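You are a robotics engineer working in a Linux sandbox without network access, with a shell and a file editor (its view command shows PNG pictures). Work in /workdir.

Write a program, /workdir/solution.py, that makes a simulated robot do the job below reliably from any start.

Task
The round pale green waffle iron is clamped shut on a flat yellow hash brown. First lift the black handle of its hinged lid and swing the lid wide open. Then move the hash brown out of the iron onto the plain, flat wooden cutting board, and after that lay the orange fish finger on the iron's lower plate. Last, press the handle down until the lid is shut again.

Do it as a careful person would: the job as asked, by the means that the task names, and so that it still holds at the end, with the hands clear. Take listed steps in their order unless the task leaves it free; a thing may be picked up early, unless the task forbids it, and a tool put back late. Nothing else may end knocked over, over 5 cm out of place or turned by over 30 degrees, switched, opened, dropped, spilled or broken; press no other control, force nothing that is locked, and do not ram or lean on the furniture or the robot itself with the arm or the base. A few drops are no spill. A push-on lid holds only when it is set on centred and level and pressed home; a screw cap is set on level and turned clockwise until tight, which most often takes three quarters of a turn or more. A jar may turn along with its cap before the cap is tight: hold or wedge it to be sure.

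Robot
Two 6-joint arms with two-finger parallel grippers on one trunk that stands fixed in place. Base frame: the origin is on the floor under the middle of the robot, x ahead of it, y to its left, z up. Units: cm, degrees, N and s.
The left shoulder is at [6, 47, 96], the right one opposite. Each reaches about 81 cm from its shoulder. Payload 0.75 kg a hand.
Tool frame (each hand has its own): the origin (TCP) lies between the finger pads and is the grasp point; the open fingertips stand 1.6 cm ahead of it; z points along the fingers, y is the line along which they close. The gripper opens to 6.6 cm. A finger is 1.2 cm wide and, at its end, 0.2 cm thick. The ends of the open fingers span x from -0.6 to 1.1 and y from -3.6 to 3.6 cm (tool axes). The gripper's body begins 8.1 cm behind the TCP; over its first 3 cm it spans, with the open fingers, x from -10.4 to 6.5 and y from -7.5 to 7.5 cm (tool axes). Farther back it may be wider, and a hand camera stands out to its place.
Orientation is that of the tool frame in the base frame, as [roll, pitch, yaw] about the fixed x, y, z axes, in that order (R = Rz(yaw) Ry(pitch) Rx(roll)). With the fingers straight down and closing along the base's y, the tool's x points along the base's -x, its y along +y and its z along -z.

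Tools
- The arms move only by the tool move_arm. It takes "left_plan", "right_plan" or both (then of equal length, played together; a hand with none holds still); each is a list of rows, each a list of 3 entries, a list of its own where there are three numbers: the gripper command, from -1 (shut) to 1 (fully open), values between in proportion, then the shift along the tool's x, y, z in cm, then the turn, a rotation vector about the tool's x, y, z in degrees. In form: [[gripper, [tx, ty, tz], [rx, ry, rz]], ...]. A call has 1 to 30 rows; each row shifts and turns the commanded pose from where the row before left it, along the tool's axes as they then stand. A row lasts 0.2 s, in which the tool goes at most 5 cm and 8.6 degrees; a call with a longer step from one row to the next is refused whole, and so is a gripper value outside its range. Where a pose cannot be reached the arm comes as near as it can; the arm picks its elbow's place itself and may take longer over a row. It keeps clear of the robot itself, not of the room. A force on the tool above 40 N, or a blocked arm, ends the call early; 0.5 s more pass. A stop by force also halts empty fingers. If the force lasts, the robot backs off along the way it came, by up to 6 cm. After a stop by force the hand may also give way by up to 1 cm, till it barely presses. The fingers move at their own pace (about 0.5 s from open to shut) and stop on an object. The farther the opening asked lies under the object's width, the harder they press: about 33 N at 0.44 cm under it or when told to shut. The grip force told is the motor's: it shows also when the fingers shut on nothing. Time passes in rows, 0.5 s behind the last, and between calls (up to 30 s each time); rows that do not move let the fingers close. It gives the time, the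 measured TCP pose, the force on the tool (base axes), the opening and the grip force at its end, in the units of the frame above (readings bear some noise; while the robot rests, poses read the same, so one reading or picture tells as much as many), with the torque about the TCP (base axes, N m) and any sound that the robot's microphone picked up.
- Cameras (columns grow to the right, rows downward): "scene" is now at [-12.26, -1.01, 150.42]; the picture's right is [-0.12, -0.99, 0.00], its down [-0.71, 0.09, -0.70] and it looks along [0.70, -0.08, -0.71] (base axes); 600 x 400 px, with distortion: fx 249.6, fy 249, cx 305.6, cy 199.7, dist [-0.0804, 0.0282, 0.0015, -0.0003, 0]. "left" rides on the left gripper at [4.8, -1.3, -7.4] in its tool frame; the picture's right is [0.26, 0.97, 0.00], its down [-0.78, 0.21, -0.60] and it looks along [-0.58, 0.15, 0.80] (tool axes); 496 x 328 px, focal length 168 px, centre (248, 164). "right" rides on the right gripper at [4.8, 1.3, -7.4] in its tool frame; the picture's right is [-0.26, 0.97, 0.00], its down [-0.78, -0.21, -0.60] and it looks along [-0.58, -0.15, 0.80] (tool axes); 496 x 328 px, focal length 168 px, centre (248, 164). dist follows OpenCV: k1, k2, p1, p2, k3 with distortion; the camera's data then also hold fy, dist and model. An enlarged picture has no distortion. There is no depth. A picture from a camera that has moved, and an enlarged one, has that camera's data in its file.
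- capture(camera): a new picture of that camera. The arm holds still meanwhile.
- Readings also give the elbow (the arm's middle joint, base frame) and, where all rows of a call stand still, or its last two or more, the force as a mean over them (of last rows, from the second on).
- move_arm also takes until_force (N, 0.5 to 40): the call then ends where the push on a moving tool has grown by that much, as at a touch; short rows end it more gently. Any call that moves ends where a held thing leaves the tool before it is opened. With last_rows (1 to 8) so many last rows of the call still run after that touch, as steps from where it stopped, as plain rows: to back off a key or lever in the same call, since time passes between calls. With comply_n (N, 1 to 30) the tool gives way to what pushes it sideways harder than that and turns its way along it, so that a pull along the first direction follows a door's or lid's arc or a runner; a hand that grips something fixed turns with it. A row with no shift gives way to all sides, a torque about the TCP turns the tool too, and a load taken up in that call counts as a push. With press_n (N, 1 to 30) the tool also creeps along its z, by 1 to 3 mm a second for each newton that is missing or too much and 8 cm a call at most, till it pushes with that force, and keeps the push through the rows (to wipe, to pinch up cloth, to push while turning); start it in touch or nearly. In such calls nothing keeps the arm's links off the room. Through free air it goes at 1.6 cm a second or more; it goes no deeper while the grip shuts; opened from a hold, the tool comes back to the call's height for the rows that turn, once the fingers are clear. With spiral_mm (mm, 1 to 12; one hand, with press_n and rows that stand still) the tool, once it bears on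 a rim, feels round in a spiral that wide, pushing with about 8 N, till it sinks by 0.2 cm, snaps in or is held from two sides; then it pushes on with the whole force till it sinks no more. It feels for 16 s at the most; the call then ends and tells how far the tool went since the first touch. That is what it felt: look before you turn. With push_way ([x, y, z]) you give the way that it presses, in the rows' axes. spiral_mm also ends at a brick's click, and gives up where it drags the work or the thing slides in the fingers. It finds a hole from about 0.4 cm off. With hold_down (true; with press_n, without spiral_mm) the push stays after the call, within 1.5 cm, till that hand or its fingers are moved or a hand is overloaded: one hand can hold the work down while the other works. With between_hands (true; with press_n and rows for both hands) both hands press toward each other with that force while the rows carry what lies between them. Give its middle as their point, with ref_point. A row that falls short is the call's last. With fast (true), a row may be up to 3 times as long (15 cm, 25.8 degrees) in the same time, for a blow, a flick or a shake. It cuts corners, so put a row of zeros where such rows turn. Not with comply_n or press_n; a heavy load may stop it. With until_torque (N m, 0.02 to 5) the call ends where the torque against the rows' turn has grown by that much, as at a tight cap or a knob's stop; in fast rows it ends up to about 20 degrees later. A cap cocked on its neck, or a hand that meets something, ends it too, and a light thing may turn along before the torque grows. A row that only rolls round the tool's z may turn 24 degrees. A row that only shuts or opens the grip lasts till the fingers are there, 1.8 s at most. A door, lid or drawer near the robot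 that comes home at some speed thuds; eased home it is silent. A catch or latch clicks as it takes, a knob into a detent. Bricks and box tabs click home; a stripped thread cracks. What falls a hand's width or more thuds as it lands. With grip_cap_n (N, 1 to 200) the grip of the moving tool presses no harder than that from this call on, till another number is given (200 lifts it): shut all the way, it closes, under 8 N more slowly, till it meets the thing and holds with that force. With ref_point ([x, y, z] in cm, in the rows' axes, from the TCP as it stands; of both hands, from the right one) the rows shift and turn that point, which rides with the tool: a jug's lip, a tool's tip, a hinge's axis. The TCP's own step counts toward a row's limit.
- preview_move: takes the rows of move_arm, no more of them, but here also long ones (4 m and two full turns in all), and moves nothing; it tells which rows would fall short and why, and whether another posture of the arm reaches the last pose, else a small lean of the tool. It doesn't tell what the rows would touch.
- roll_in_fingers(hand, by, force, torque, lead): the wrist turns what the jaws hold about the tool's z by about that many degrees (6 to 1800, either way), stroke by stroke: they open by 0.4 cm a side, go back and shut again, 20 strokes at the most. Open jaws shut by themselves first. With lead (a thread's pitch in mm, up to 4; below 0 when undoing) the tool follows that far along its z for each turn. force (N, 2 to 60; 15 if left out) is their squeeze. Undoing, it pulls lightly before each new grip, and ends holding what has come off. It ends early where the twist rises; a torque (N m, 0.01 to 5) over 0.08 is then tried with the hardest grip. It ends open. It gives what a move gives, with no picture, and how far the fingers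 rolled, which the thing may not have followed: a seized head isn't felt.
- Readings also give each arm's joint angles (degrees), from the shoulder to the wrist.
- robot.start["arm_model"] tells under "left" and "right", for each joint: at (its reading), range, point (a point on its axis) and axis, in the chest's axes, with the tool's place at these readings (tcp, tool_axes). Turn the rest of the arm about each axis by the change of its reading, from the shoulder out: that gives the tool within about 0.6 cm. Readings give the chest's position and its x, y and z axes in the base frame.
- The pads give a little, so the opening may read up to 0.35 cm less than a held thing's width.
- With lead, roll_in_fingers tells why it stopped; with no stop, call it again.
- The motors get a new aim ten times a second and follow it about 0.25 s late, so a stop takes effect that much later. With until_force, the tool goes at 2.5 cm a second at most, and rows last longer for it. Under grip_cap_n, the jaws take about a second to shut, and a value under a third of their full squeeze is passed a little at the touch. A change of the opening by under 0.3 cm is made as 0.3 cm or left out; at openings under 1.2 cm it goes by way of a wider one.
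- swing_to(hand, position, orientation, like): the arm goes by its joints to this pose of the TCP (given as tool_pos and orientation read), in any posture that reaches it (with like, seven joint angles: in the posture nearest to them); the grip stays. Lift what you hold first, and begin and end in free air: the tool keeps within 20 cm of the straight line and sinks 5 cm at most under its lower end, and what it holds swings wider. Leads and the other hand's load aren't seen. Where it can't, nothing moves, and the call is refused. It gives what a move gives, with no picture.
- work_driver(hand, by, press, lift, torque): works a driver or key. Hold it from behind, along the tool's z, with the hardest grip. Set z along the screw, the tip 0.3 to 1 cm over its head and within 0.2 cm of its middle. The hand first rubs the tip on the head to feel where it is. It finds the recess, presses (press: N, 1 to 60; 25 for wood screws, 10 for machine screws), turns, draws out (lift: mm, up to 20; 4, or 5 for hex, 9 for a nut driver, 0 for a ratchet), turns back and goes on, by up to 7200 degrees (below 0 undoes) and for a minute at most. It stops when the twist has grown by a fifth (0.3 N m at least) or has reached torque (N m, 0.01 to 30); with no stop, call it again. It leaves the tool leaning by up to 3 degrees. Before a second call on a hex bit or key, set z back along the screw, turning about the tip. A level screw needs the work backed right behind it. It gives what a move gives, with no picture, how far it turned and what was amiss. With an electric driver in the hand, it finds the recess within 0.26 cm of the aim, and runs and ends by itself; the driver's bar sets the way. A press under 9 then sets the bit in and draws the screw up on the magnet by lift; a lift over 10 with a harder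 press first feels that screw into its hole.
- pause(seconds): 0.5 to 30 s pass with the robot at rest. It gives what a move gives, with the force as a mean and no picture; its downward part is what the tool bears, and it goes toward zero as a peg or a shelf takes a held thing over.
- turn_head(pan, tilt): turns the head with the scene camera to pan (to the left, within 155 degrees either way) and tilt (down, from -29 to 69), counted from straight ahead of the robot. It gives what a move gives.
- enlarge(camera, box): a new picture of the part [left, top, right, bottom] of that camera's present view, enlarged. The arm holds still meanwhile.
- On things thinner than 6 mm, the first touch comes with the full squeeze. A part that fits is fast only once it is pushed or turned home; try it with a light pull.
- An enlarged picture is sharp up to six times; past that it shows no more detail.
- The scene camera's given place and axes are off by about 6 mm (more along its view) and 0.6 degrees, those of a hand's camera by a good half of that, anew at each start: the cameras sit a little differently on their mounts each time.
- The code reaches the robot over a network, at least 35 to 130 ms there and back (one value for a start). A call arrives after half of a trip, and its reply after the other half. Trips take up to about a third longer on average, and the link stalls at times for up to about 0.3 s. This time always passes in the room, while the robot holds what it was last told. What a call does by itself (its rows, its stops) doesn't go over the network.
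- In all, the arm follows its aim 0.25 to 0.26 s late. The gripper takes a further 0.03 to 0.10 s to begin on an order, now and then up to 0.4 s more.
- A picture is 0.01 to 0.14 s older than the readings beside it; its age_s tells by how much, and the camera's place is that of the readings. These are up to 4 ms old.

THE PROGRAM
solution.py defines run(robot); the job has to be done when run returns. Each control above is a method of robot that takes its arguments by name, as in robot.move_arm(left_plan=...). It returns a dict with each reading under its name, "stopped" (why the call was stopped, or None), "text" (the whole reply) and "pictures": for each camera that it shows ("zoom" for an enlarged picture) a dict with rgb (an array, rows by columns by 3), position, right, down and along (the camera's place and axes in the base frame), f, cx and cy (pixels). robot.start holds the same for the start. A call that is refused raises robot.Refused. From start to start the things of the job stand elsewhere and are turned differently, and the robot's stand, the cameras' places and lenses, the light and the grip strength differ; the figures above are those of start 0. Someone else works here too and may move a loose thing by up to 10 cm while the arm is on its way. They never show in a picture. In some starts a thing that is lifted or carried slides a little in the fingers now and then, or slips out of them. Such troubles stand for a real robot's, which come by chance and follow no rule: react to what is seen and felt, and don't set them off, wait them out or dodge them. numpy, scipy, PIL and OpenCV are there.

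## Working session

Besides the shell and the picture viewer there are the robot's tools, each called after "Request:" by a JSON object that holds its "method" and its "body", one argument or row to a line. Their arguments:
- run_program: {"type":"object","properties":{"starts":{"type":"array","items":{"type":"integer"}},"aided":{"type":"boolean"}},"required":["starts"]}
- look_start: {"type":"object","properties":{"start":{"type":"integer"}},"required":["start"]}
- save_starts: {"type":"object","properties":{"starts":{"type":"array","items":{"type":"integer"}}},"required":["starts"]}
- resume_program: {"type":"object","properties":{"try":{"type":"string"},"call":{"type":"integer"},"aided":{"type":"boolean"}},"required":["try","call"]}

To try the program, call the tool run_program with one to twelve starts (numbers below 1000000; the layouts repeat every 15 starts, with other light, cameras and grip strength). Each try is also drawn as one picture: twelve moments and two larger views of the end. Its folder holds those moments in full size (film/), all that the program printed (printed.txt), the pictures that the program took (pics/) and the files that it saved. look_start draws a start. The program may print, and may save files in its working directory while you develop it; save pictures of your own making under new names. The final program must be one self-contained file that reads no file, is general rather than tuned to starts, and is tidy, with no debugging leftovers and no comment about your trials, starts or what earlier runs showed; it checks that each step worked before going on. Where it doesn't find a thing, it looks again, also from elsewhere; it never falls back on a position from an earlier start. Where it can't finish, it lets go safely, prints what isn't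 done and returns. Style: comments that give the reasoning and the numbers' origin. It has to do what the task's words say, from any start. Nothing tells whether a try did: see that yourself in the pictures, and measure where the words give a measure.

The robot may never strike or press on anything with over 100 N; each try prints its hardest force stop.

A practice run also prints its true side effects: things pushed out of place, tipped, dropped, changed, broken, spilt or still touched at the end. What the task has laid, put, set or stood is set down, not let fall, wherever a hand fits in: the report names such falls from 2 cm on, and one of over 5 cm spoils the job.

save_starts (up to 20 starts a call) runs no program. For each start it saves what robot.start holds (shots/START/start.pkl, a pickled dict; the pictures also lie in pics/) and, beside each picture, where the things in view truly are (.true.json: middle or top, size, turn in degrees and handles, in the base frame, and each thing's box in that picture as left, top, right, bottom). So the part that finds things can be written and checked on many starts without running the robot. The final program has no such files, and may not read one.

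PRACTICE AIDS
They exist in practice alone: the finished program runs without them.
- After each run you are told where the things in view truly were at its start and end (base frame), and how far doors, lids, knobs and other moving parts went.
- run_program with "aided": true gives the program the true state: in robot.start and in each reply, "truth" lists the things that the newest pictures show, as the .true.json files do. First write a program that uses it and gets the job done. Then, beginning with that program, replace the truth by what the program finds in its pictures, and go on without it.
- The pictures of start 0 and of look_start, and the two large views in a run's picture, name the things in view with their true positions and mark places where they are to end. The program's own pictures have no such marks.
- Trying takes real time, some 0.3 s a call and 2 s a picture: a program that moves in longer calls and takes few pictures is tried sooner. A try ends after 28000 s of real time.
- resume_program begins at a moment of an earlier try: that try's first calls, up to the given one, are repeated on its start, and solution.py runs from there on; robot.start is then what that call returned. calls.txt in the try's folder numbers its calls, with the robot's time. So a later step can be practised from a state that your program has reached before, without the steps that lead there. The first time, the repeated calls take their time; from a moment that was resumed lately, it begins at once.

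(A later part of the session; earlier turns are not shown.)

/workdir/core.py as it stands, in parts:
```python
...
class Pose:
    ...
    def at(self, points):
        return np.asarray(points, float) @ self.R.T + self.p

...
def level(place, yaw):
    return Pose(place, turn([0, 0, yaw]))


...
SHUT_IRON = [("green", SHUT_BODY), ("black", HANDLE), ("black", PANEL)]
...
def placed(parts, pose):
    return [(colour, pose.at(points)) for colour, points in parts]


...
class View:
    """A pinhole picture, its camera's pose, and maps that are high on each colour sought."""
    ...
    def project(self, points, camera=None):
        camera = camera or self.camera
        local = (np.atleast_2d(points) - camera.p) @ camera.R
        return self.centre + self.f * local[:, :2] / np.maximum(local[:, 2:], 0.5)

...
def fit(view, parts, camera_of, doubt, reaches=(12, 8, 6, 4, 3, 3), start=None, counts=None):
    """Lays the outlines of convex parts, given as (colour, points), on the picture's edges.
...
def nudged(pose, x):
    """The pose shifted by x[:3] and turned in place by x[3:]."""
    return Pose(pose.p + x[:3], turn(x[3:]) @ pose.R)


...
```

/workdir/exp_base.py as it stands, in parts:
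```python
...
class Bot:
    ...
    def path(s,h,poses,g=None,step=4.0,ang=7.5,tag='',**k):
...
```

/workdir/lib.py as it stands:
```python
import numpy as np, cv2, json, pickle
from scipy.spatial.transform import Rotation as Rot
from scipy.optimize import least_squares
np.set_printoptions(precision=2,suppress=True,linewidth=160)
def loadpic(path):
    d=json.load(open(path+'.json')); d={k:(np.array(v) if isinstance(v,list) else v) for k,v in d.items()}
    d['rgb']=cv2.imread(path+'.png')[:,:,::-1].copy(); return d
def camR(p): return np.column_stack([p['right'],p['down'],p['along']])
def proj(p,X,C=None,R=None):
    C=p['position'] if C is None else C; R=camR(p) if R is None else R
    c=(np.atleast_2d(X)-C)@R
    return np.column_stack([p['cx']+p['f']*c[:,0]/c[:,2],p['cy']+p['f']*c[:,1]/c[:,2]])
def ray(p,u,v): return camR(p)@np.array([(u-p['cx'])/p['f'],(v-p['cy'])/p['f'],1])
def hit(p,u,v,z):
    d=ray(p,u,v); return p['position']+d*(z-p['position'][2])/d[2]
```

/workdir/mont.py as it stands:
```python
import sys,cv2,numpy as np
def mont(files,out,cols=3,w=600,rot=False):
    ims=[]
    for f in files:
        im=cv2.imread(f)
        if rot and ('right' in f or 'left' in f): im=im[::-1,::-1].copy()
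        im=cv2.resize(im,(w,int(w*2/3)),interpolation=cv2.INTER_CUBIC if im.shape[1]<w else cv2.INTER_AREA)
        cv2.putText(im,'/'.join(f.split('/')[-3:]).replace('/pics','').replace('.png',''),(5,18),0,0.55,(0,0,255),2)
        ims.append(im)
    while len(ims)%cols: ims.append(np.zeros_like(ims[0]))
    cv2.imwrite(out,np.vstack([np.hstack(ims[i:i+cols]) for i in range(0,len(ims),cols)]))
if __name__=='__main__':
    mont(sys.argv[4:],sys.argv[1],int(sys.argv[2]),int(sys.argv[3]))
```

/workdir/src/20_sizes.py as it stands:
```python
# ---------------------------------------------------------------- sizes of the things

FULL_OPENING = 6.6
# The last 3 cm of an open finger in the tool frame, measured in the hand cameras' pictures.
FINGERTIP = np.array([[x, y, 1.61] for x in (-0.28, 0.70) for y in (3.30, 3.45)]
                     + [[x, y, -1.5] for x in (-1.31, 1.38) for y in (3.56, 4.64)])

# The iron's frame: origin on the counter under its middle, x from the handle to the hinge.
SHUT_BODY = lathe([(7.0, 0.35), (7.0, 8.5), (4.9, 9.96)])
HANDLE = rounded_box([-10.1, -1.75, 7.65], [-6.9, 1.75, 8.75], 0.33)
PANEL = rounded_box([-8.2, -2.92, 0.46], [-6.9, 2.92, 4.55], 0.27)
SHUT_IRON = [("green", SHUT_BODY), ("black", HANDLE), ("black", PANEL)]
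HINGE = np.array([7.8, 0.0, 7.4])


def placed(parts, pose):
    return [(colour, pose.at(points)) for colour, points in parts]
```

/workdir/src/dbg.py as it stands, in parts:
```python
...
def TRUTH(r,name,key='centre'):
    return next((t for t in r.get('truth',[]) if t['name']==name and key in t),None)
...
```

```bash
cd /workdir && for s in 1 9 2; do echo == $s; cut -c1-200 runs/008_start$s/printed.txt | awk 'NR>=14' | grep -v "^  dbg" | head -32 | cut -c1-190 | sed -n '1,20p'; grep hash runs/008_start$s/printed.txt; done; python3 mont.py tmp/m.png 3 600 $(for s in 1 9 2; do ls runs/008_start$s/pics/*zoom.png; done)
```

```text
== 1
20.8 r p[39.11  3.78 97.61] c-r[0.11 0.47 0.71] F[-10.1, -14.0, 0.8] w0.0/0.0 q4 84.9 q6 25.1 lid -0.0 H[38.2, 7.0, 99.2] iron [47.0, 7.0, 94.6] -90.0 t0 
22.6 r p[39.38  4.37 97.21] c-r[ 0.14 -0.55 -2.22] F[2.6, 4.3, 15.5] w0.0/0.1 q4 85.6 q6 21.5 lid -0.0 H[38.2, 7.0, 99.2] iron [47.0, 7.0, 94.6] -90.0 t0 
24.3 l p[37.91  8.04 99.12] c-r[ 0.14 -0.36  0.31] F[-9.1, 9.0, 2.5] w3.2/0.0 q4 116.6 q6 40.4 lid -0.0 H[38.2, 7.0, 99.2] iron [47.0, 7.0, 94.6] -90.0 t0 
25.5 l p[38.1   7.89 99.67] c-r[0.02 0.   1.98] F[-1.0, -2.2, -8.4] w3.2/0.1 q4 115.5 q6 41.0 lid -0.0 H[38.2, 7.0, 99.2] iron [47.0, 7.0, 94.6] -90.0 t0 
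26.5 l p[ 38.06   7.91 100.01] c-r[ 0.09 -0.04  2.31] F[-0.8, -2.8, -12.2] w3.2/1.2 q4 115.4 q6 41.1 lid 0.0 H[38.2, 7.0, 99.2] iron [47.0, 7.0, 94.6] -90.0 t0 
28.3 r p[39.36  4.53 97.21] c-r[ 0.16 -0.72 -2.92] F[0.1, 3.3, 17.9] w0.0/0.0 q4 86.1 q6 20.4 lid 0.1 H[38.2, 7.0, 99.2] iron [47.0, 7.0, 94.6] -90.0 t0 
29.3 l p[ 38.11   7.96 100.03] c-r[ 0.16 -0.05  2.87] F[-1.7, -0.7, -15.1] w3.28/3.4 q4 115.2 q6 41.1 lid 0.1 H[38.2, 7.0, 99.2] iron [47.0, 7.0, 94.6] -90.0 t0 
31.5 r p[39.34  4.66 97.18] c-r[ 0.19 -0.85 -3.49] F[1.2, 4.5, 21.5] w0.0/0.1 q4 86.4 q6 19.4 lid 0.2 H[38.2, 7.0, 99.3] iron [47.0, 7.0, 94.6] -90.0 t0 
32.9 l p[ 38.18   8.01 100.08] c-r[ 0.17 -0.09  3.4 ] F[0.1, 0.2, -15.5] w3.35/5.2 q4 115.1 q6 41.0 lid 0.4 H[38.2, 7.0, 99.3] iron [47.0, 7.0, 94.6] -90.0 t0 
35.2 r p[39.36  4.68 97.17] c-r[ 0.17 -0.87 -4.08] F[-2.2, 1.9, 23.7] w0.0/0.1 q4 86.8 q6 18.8 lid 0.6 H[38.3, 7.0, 99.4] iron [47.0, 7.0, 94.6] -90.0 t0 
36.8 l p[ 38.26   8.03 100.24] c-r[ 0.19 -0.09  3.82] F[3.4, -1.8, -15.6] w3.35/5.3 q4 114.8 q6 41.1 lid 1.0 H[38.3, 7.0, 99.5] iron [47.0, 7.0, 94.6] -90.0 t0 
39.5 r p[39.37  4.79 97.13] c-r[ 0.19 -1.01 -4.66] F[0.0, 2.2, 27.1] w0.0/0.1 q4 87.1 q6 17.7 lid 3.6 H[38.4, 7.0, 100.2] iron [47.1, 7.0, 94.6] -90.0 t0 
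41.1 l p[ 38.48   8.07 101.72] c-r[ 0.09 -0.12  2.92] F[-1.4, 0.7, -12.5] w3.28/2.0 q4 114.0 q6 41.5 lid 6.2 H[38.5, 7.0, 101.0] iron [47.1, 7.0, 94.6] -90.0 t0 
RELEASED at 12
42.7 r p[39.48  4.28 97.21] c-r[ 0.19 -0.22 -1.66] F[-9.8, -9.7, 8.9] w0.0/0.1 q4 86.0 q6 21.1 lid 6.6 H[38.5, 7.0, 101.1] iron [47.1, 7.0, 94.6] -90.0 t0 
44.3 l p[ 39.22   7.92 103.95] c-r[-0.02  0.1   2.86] F[-2.4, -1.2, -12.9] w3.28/2.0 q4 111.4 q6 42.0 lid 14.4 H[39.0, 7.0, 103.3] iron [47.1, 7.0, 94.6] -90.0 t0 
46.3 l p[ 40.55   7.89 106.66] c-r[-0.09  0.2   2.82] F[-2.6, 0.0, -12.0] w3.28/1.5 q4 107.5 q6 42.4 lid 24.9 H[40.2, 7.0, 106.1] iron [47.1, 7.0, 94.6] -90.0 t0 
48.5 l p[ 43.3    7.89 110.35] c-r[ 0.31 -0.01  0.81] F[-15.6, 9.2, -5.0] w3.24/1.2 q4 100.9 q6 43.1 lid 41.6 H[43.0, 7.0, 110.0] iron [47.1, 7.0, 94.6] -90.0 t0 
50.7 l p[ 46.97   7.87 112.85] c-r[0.38 0.07 0.87] F[-16.5, 9.3, -5.1] w3.24/1.2 q4 93.5 q6 42.8 lid 58.0 H[46.8, 7.0, 112.9] iron [47.1, 7.0, 94.6] -90.0 t0 
53.0 l p[ 50.95   7.66 114.43] c-r[0.51 0.31 0.78] F[-17.3, 9.4, -4.3] w3.24/1.1 q4 85.7 q6 41.0 lid 73.7 H[51.0, 7.0, 114.6] iron [47.1, 7.0, 94.6] -90.0 t0 
{'name': 'hash brown', 'centre': [47.4, 7.0, 96.6], 'size': [6.2, 5.4, 1.6], 'yaw': -90.0, 'tilt': 0, 'foot_top_z': [95.8, 97.4]}
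== 9
22.0 l p[44.4   0.14 97.54] c-r[ 0.08 -0.33  0.74] F[-12.6, 13.5, 0.1] w0.0/26.0 q4 81.4 q6 32.5 lid -0.0 H[43.2, -3.0, 99.2] iron [52.0, -3.0, 94.6] -90.0 t0 
23.8 l p[44.34 -0.47 97.2 ] c-r[-0.2   0.57 -2.16] F[7.2, -8.7, 19.3] w0.0/26.0 q4 82.9 q6 29.3 lid -0.0 H[43.2, -3.0, 99.2] iron [52.0, -3.0, 94.6] -90.0 t0 
25.8 r p[43.   -4.13 99.65] c-r[0.18 0.43 0.14] F[-9.5, -9.7, 0.9] w3.19/0.1 q4 103.4 q6 35.9 lid -0.0 H[43.2, -3.0, 99.2] iron [52.0, -3.0, 94.6] -90.0 t0 
26.6 r p[43.19 -3.91 99.28] c-r[0.02 0.37 0.12] F[-6.8, -7.0, 3.5] w3.19/0.0 q4 103.2 q6 35.2 lid -0.0 H[43.2, -3.0, 99.2] iron [52.0, -3.0, 94.6] -90.0 t0 
27.7 r p[43.09 -3.76 99.45] c-r[-0.18  0.04  2.32] F[2.9, 0.7, -8.5] w3.19/0.0 q4 102.7 q6 34.8 lid -0.0 H[43.2, -3.0, 99.2] iron [52.0, -3.0, 94.6] -90.0 t0 
28.9 r p[43.15 -3.89 99.98] c-r[-0.33 -0.24  1.79] F[13.2, 10.6, -6.1] w3.19/0.1 q4 102.4 q6 35.2 lid -0.0 H[43.2, -3.0, 99.2] iron [52.0, -3.0, 94.6] -90.0 t0 
31.0 l p[44.3  -0.59 97.19] c-r[ 0.13  0.92 -2.85] F[1.8, -5.8, 20.1] w0.0/25.5 q4 83.4 q6 28.3 lid -0.0 H[43.2, -3.0, 99.2] iron [52.0, -3.0, 94.6] -90.0 t0 
32.2 r p[ 43.18  -4.02 100.  ] c-r[-0.25 -0.1   2.44] F[3.2, 5.5, -7.4] w3.23/0.5 q4 102.5 q6 35.4 lid -0.0 H[43.2, -3.0, 99.2] iron [52.0, -3.0, 94.6] -90.0 t0 
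34.5 l p[44.22 -0.82 97.21] c-r[ 0.23  1.2  -3.51] F[-4.8, -1.2, 21.2] w0.0/25.8 q4 83.3 q6 27.8 lid 0.0 H[43.2, -3.0, 99.2] iron [52.0, -3.0, 94.6] -90.0 t0 
36.0 r p[ 43.23  -4.04 100.1 ] c-r[0.04 0.11 3.57] F[0.8, -1.3, -12.3] w3.36/5.6 q4 102.2 q6 35.4 lid 0.1 H[43.2, -3.0, 99.2] iron [52.0, -3.0, 94.6] -90.0 t0 
38.4 l p[44.2  -0.94 97.19] c-r[ 0.23  1.28 -4.05] F[5.0, -8.8, 25.2] w0.0/26.1 q4 84.0 q6 26.6 lid 0.3 H[43.3, -3.0, 99.3] iron [52.0, -3.0, 94.6] -90.0 t0 
40.0 r p[ 43.29  -4.06 100.17] c-r[0.08 0.12 4.08] F[-5.6, -4.2, -15.6] w3.38/5.3 q4 101.9 q6 35.4 lid 0.6 H[43.3, -3.0, 99.4] iron [52.0, -3.0, 94.6] -90.0 t0 
42.8 l p[44.29 -0.88 97.18] c-r[ 0.17  1.26 -4.68] F[-5.5, 0.6, 26.9] w0.0/25.4 q4 84.5 q6 25.8 lid 2.7 H[43.4, -3.0, 100.0] iron [52.1, -3.0, 94.6] -90.0 t0 
44.6 r p[ 43.6   -3.92 101.1 ] c-r[-0.11 -0.04  3.73] F[-0.9, -0.5, -10.8] w3.29/3.2 q4 100.9 q6 35.6 lid 3.9 H[43.4, -3.0, 100.3] iron [52.1, -3.0, 94.6] -90.0 t0 
47.5 l p[44.29 -0.88 97.19] c-r[ 0.17  1.27 -5.29] F[-3.9, -0.5, 30.6] w0.0/25.4 q4 84.9 q6 25.3 lid 5.5 H[43.5, -3.0, 100.8] iron [52.1, -3.0, 94.6] -90.0 t0 
49.1 r p[ 43.82  -3.93 101.93] c-r[-0.19 -0.04  3.47] F[0.9, 0.3, -12.9] w3.25/2.1 q4 100.2 q6 35.9 lid 6.9 H[43.6, -3.0, 101.2] iron [52.2, -3.0, 94.6] -90.0 t0 
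RELEASED at 14
50.7 l p[44.45 -0.37 97.19] c-r[ 0.15  0.49 -1.61] F[-9.0, 6.4, 9.7] w0.0/25.4 q4 82.9 q6 29.0 lid 7.5 H[43.6, -3.0, 101.4] iron [52.2, -3.0, 94.6] -90.0 t0 
52.3 r p[ 44.22  -3.93 103.57] c-r[-0.08 -0.1   3.44] F[-2.1, -0.9, -12.6] w3.25/1.8 q4 99.0 q6 36.3 lid 12.6 H[43.9, -3.0, 102.8] iron [52.2, -3.0, 94.6] -90.0 t0 
54.5 r p[ 45.55  -3.87 106.48] c-r[-0.15 -0.23  3.25] F[-1.9, 1.9, -12.2] w3.25/2.1 q4 94.7 q6 36.9 lid 23.4 H[45.0, -3.0, 105.7] iron [52.2, -3.0, 94.6] -90.0 t0 
{'name': 'hash brown', 'centre': [52.4, -2.9, 96.6], 'size': [6.2, 5.4, 1.6], 'yaw': -90.0, 'tilt': 0, 'foot_top_z': [95.8, 97.4]}
== 2
22.1 r p[39.31 -0.57 97.18] c-r[-0.16 -0.54 -2.39] F[0.9, 0.1, 17.6] w0.0/0.1 q4 96.5 q6 19.4 lid -0.0 H[38.2, 2.0, 99.2] iron [47.0, 2.0, 94.6] -90.0 t0 
23.9 l p[37.96  2.98 99.23] c-r[ 0.11 -0.32  0.3 ] F[-8.6, 11.1, 1.3] w3.2/0.0 q4 112.4 q6 30.6 lid -0.0 H[38.2, 2.0, 99.2] iron [47.0, 2.0, 94.6] -90.0 t0 
25.1 l p[38.15  2.96 99.54] c-r[-0.01 -0.02  2.35] F[0.1, -2.4, -8.1] w3.2/0.0 q4 111.8 q6 30.8 lid -0.0 H[38.2, 2.0, 99.2] iron [47.0, 2.0, 94.6] -90.0 t0 
26.2 l p[ 38.24   3.   100.02] c-r[-0.07 -0.05  2.47] F[1.1, -0.6, -9.5] w3.21/0.5 q4 111.5 q6 31.1 lid -0.0 H[38.2, 2.0, 99.2] iron [47.0, 2.0, 94.6] -90.0 t0 
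28.0 r p[39.29 -0.43 97.12] c-r[ 0.13 -0.89 -3.03] F[1.4, 2.6, 20.3] w0.0/0.1 q4 97.1 q6 18.1 lid 0.0 H[38.2, 2.0, 99.2] iron [47.0, 2.0, 94.6] -90.0 t0 
29.1 l p[ 38.28   3.03 100.03] c-r[0.16 0.07 2.96] F[2.1, -2.3, -12.5] w3.24/1.2 q4 111.4 q6 30.8 lid 0.1 H[38.2, 2.0, 99.2] iron [47.0, 2.0, 94.6] -90.0 t0 
31.4 r p[39.27 -0.29 97.1 ] c-r[ 0.16 -1.03 -3.61] F[-4.7, -4.1, 24.1] w0.0/0.2 q4 97.2 q6 17.7 lid 0.1 H[38.2, 2.0, 99.2] iron [47.0, 2.0, 94.6] -90.0 t0 
32.8 l p[ 38.33   3.07 100.1 ] c-r[ 0.1  -0.03  3.47] F[-0.2, -1.6, -13.7] w3.31/3.5 q4 111.2 q6 30.6 lid 0.2 H[38.2, 2.0, 99.2] iron [47.0, 2.0, 94.6] -90.0 t0 
35.2 r p[39.31 -0.19 97.11] c-r[ 0.12 -1.14 -4.22] F[-7.6, -4.7, 21.2] w0.0/0.1 q4 97.4 q6 16.9 lid 0.4 H[38.3, 2.1, 99.3] iron [47.1, 2.0, 94.6] -90.0 t0 
36.9 l p[ 38.43   3.16 100.17] c-r[-0.01 -0.16  4.06] F[0.9, 0.4, -17.9] w3.31/4.3 q4 110.9 q6 30.5 lid 0.6 H[38.3, 2.1, 99.4] iron [47.1, 2.0, 94.6] -90.0 t0 
39.5 r p[39.34 -0.1  97.07] c-r[ 0.1  -1.23 -4.78] F[-10.9, -7.9, 22.6] w0.0/0.0 q4 97.6 q6 16.4 lid 1.0 H[38.4, 2.1, 99.5] iron [47.1, 2.0, 94.6] -90.0 t0 
41.4 l p[ 38.65   3.16 101.7 ] c-r[-0.07 -0.14  3.16] F[3.0, -0.4, -9.5] w3.28/1.8 q4 110.3 q6 30.9 lid 5.7 H[38.5, 2.1, 100.8] iron [47.1, 2.0, 94.6] -90.0 t0 
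RELEASED at 12
43.0 r p[39.52 -0.81 97.16] c-r[-0.22 -0.58 -2.52] F[-4.4, -2.5, 13.8] w0.0/0.1 q4 96.8 q6 19.3 lid 6.2 H[38.5, 2.1, 101.0] iron [47.1, 2.0, 94.6] -90.0 t0 
45.0 l p[ 39.27   2.98 103.83] c-r[0.06 0.15 3.16] F[0.4, 1.1, -12.3] w3.26/1.8 q4 108.0 q6 30.7 lid 13.2 H[39.0, 2.1, 103.0] iron [47.1, 2.0, 94.6] -90.0 t0 
47.1 l p[ 40.48   2.94 106.56] c-r[0.12 0.27 3.08] F[0.5, 0.3, -10.5] w3.26/1.9 q4 104.7 q6 30.4 lid 23.0 H[40.0, 2.1, 105.6] iron [47.1, 2.0, 94.6] -90.0 t0 
49.7 l p[ 43.22   2.85 110.32] c-r[0.52 0.11 0.79] F[-15.4, 10.5, -3.6] w3.25/1.8 q4 97.9 q6 30.4 lid 39.5 H[42.6, 2.0, 109.6] iron [47.1, 2.0, 94.6] -90.0 t0 
52.0 l p[ 46.81   2.79 112.97] c-r[0.52 0.2  0.65] F[-15.2, 8.5, -2.5] w3.24/1.4 q4 90.1 q6 29.6 lid 56.0 H[46.3, 2.0, 112.6] iron [47.1, 2.0, 94.6] -90.0 t0 
54.4 l p[ 50.98   2.77 114.51] c-r[0.48 0.24 0.65] F[-14.6, 10.6, -2.3] w3.22/0.9 q4 82.3 q6 27.4 lid 72.7 H[50.8, 2.0, 114.5] iron [47.1, 2.0, 94.6] -90.0 t0 
56.6 l p[ 53.85   2.67 114.8 ] c-r[0.5  0.37 0.72] F[-16.8, 11.6, -2.8] w3.22/0.9 q4 76.9 q6 25.6 lid 83.8 H[53.9, 2.0, 115.0] iron [47.1, 2.0, 94.6] -90.0 t0 
{'name': 'hash brown', 'centre': [47.4, 1.7, 96.6], 'size': [6.2, 5.4, 1.6], 'yaw': -87.0, 'tilt': 0, 'foot_top_z': [95.8, 97.4]}
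```

View /workdir/tmp/m.png

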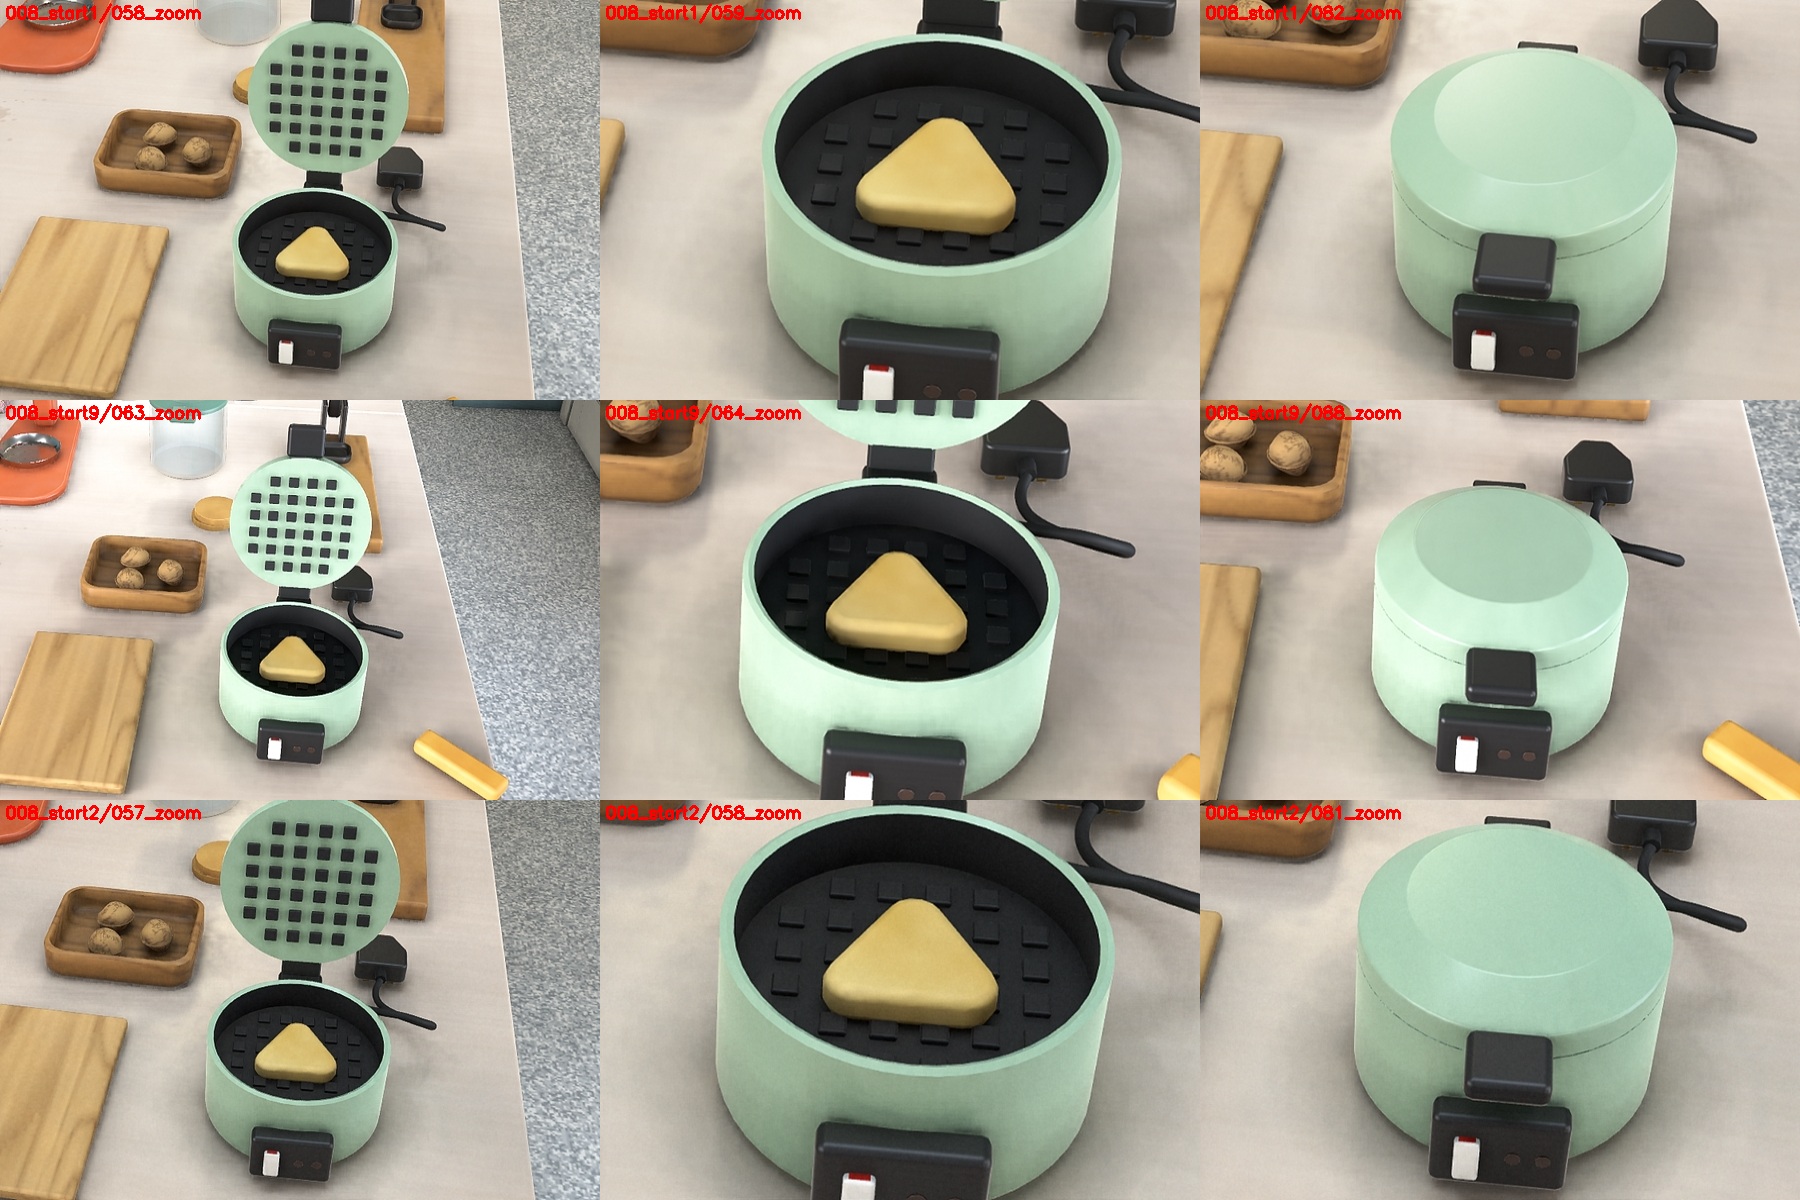

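```bash
cd /workdir && cat src/10_geom.py src/20_sizes.py src/30_vision.py src/50_arm.py > core.py && cat > tmp/meas.py <<'EOF'
import sys; sys.path.insert(0,'/workdir')
from core import *
from lib import loadpic
np.set_printoptions(precision=2,suppress=True,linewidth=200)
tops=[]
for run,shut,op,wide,c,yaw in (('008_start1','082','059','058',[47.2,6.9,91],0.5),('008_start9','088','064','063',[52.1,-3.0,91],0),('008_start2','081','058','057',[47.2,1.6,91],3)):
    v=View(loadpic(f'runs/{run}/pics/{shut}_zoom'))
    iron=level(c,yaw); parts=placed(SHUT_IRON,iron)
    x,ag=fit(v,parts,lambda x:nudged(v.camera,x),[1,1,1,.5,.5,.5],(30,20,12,8,5,3,3))
    print(run,x,ag)
    w=View(loadpic(f'runs/{run}/pics/{op}_zoom')); w.camera=nudged(w.camera,x)
    # rectify at several heights
    for z in (7.15,6.4):
        g=np.arange(-8,8,0.025); X,Y=np.meshgrid(-g,-g,indexing='ij')
        P=iron.at(np.column_stack([X.ravel(),Y.ravel(),np.full(X.size,z)])); px=w.project(P).reshape(*X.shape,2).astype(np.float32)
        im=cv2.remap(w.rgb[:,:,::-1],px[...,0],px[...,1],cv2.INTER_CUBIC).copy()
        for k in range(0,640,40): cv2.line(im,(k,0),(k,639),(255,128,0),1) if z<7 else None; cv2.line(im,(0,k),(639,k),(255,128,0),1) if z<7 else None
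        if z>7:
            for r in (7.0,6.55): cv2.circle(im,(320,320),int(r*40),(0,0,255),1)
        tops.append(im)
cv2.imwrite('tmp/m.png',np.vstack([np.hstack(tops[0::2]),np.hstack(tops[1::2])]))
EOF
python3 tmp/meas.py
```

```text
008_start1 [-0.86  0.34  0.16  0.17  0.11  0.58] 0.955456570155902
008_start9 [ 0.19  0.02  0.2  -0.14 -0.27  0.08] 0.9507389162561576
008_start2 [ 0.99 -0.49 -0.43 -0.15  0.9   0.44] 0.9533468559837728
```

View /workdir/tmp/m.png

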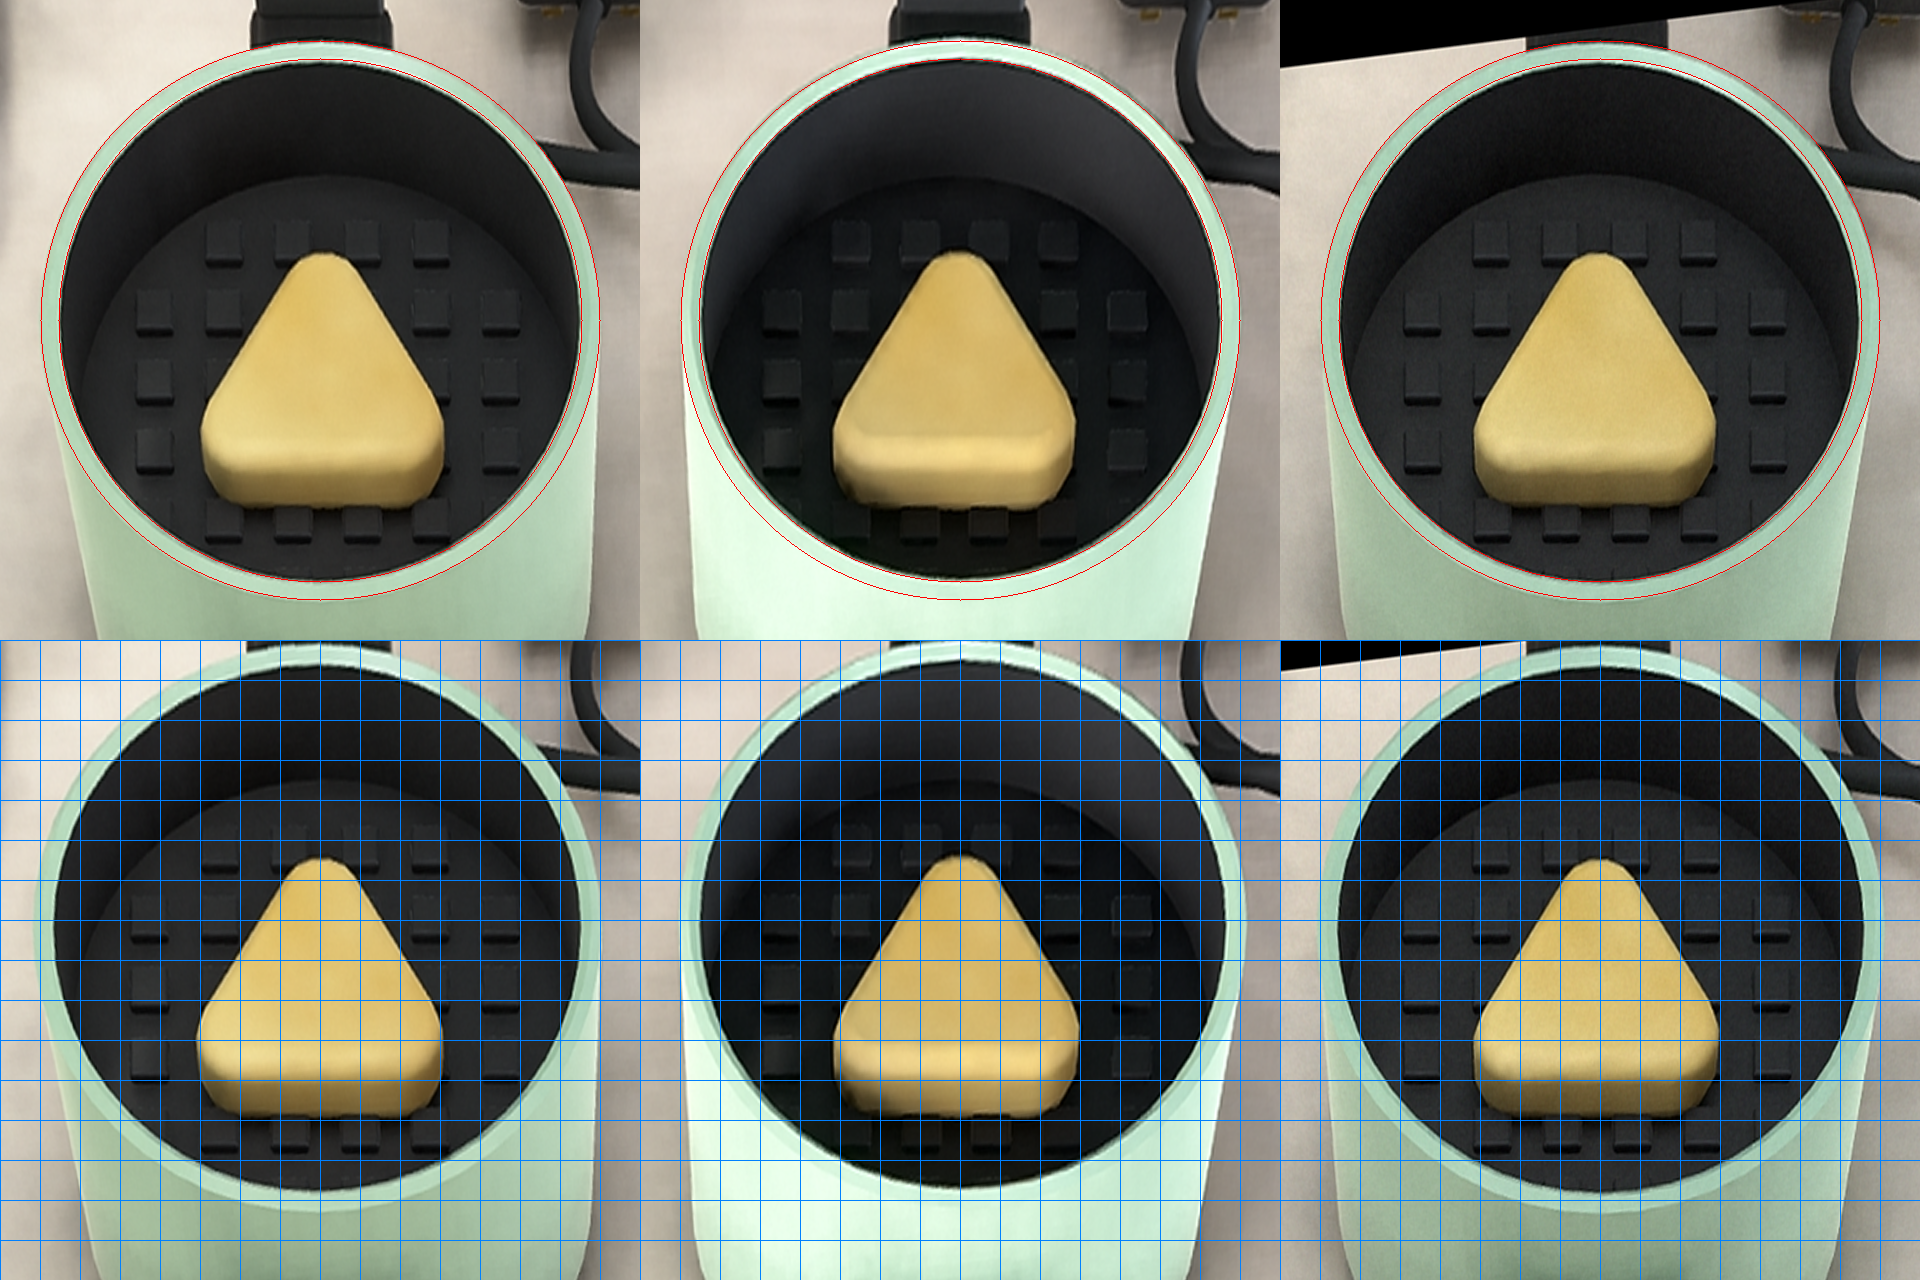

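```bash
cd /workdir && cut -c1-190 runs/008_start2/printed.txt | sed -n '33,42p'; cat > t3.py <<'EOF'
def run(robot):
    c=View(robot.start['pictures']['scene'])
    def zoom(X,r):
        u,v=c.project(X)[0]; hw=r*c.f/((X-c.camera.p)@c.camera.R[:,2])
        z=robot.enlarge(camera='scene',box=[int(u-hw*1.5),int(v-hw),int(u+hw*1.5),int(v+hw)]); print(z['pictures']['zoom']['rgb'].shape,z['pictures']['zoom']['f'],z['t']); return z
    lid=TRUTH(robot.start,'waffle iron lid'); iron=level(np.array(lid['pivot'])-HINGE,0)
    zoom(iron.at([0,0,5]),13)
    zoom(np.array(TRUTH(robot.start,'fish finger')['centre']),8)
    z=zoom(np.array(TRUTH(robot.start,'small wooden board')['centre']),13)
    print(z.keys())
EOF
cat src/10_geom.py src/20_sizes.py src/30_vision.py src/50_arm.py src/dbg.py t3.py > solution.py; cat shots/0/pics/000_scene.true.json | head -c 1500; ls shots/0/pics
```

```text
56.6 l p[ 53.85   2.67 114.8 ] c-r[0.5  0.37 0.72] F[-16.8, 11.6, -2.8] w3.22/0.9 q4 76.9 q6 25.6 lid 83.8 H[53.9, 2.0, 115.0] iron [47.1, 2.0, 94.6] -90.0 t0 
58.4 l p[ 55.95   2.54 114.83] c-r[0.45 0.51 0.64] F[-16.7, 11.9, -2.9] w3.22/0.9 q4 72.9 q6 23.5 lid 91.7 H[56.2, 2.0, 115.0] iron [47.1, 2.0, 94.6] -90.0 t0 
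59.8 l p[ 57.66   2.57 114.59] c-r[0.48 0.5  0.64] F[-16.0, 10.8, -2.8] w3.22/0.8 q4 70.0 q6 21.9 lid 98.2 H[58.1, 2.0, 114.7] iron [47.1, 2.0, 94.6] -90.0 t0 
61.3 l p[ 58.32   2.37 114.54] c-r[0.69 0.71 0.45] F[-19.9, 9.9, -0.4] w3.28/2.8 q4 68.2 q6 21.1 lid 100.0 H[58.6, 2.0, 114.6] iron [47.2, 2.0, 94.6] -90.0 t0 
64.7 r p[ 36.34  -7.97 103.51] c-r[-0.24 -0.3   1.37] F[9.7, 12.0, 0.0] w0.0/0.1 q4 105.6 q6 30.1 lid 100.0 H[58.7, 2.0, 114.6] iron [47.2, 2.0, 94.6] -90.0 t0 
68.7 r p[ 29.99 -46.75 116.06] c-r[ 0.13 -0.14  0.09] F[-8.4, -0.2, -11.6] w0.0/0.1 q4 91.3 q6 108.1 lid 100.0 H[58.7, 2.2, 114.6] iron [47.2, 1.6, 94.6] -87.0 t0 
69.8 l p[ 58.17   2.99 114.52] c-r[-0.76  0.59  2.71] F[17.3, -13.5, -0.8] w3.2/0.1 q4 69.8 q6 21.2 lid 100.0 H[58.7, 2.2, 114.6] iron [47.2, 1.6, 94.6] -87.0 t0 
71.1 l p[ 54.79   7.88 114.94] c-r[-0.83  0.51  2.24] F[17.4, -11.0, 0.1] w3.2/0.1 q4 86.5 q6 26.4 lid 100.0 H[58.7, 2.2, 114.6] iron [47.2, 1.6, 94.6] -87.0 t0 
77.7 l p[ 34.5   29.81 114.75] c-r[-0.24  0.07  0.57] F[10.2, -4.4, 9.3] w3.2/0.1 q4 101.1 q6 71.5 lid 100.0 H[58.7, 2.2, 114.6] iron [47.2, 1.6, 94.6] -87.0 t0 
{'name': 'waffle iron lid', 'centre': [57.5, 2.2, 106.1], 'handles': [[58.7, 2.2, 114.6]], 'moves': 'turns', 'axis': [-0.05, 1.0, 0.0], 'pivot': [55.0, 2.0, 98.4], 'now': 100.0, 'shut_open':
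{"time_s": 0.0, "things": [{"name": "waffle iron lid", "centre": [46.8, 2.0, 99.5], "handles": [[38.2, 2.0, 99.2]], "moves": "turns", "axis": [0.0, 1.0, 0.0], "pivot": [54.8, 2.0, 98.4], "now": -0.0, "shut_open": [0.0, 100.0], "box": [250, 165, 294, 205]}, {"name": "small wooden board", "top": [44.0, 23.0, 92.2], "size": [19.0, 12.0], "yaw": 0.0}, {"name": "fish finger", "centre": [44.1, -13.3, 91.8], "size": [8.5, 2.6, 1.6], "yaw": 79.0, "tilt": 0, "foot_top_z": [91.0, 92.6], "box": [307, 195, 333, 204]}, {"name": "small wooden board", "centre": [44.0, 23.0, 91.6], "size": [20.0, 13.0, 1.2], "yaw": 0.0, "tilt": 0, "foot_top_z": [91.0, 92.2], "box": [182, 187, 232, 237]}, {"name": "juice glass", "centre": [63.0, 59.0, 95.3], "size": [7.0, 6.8, 8.5], "yaw": -90.0, "tilt": 0, "foot_top_z": [91.0, 99.5], "box": [98, 157, 130, 187]}]}000_left.json
000_left.png
000_left.true.json
000_right.json
000_right.png
000_right.true.json
000_scene.json
000_scene.png
000_scene.true.json
```

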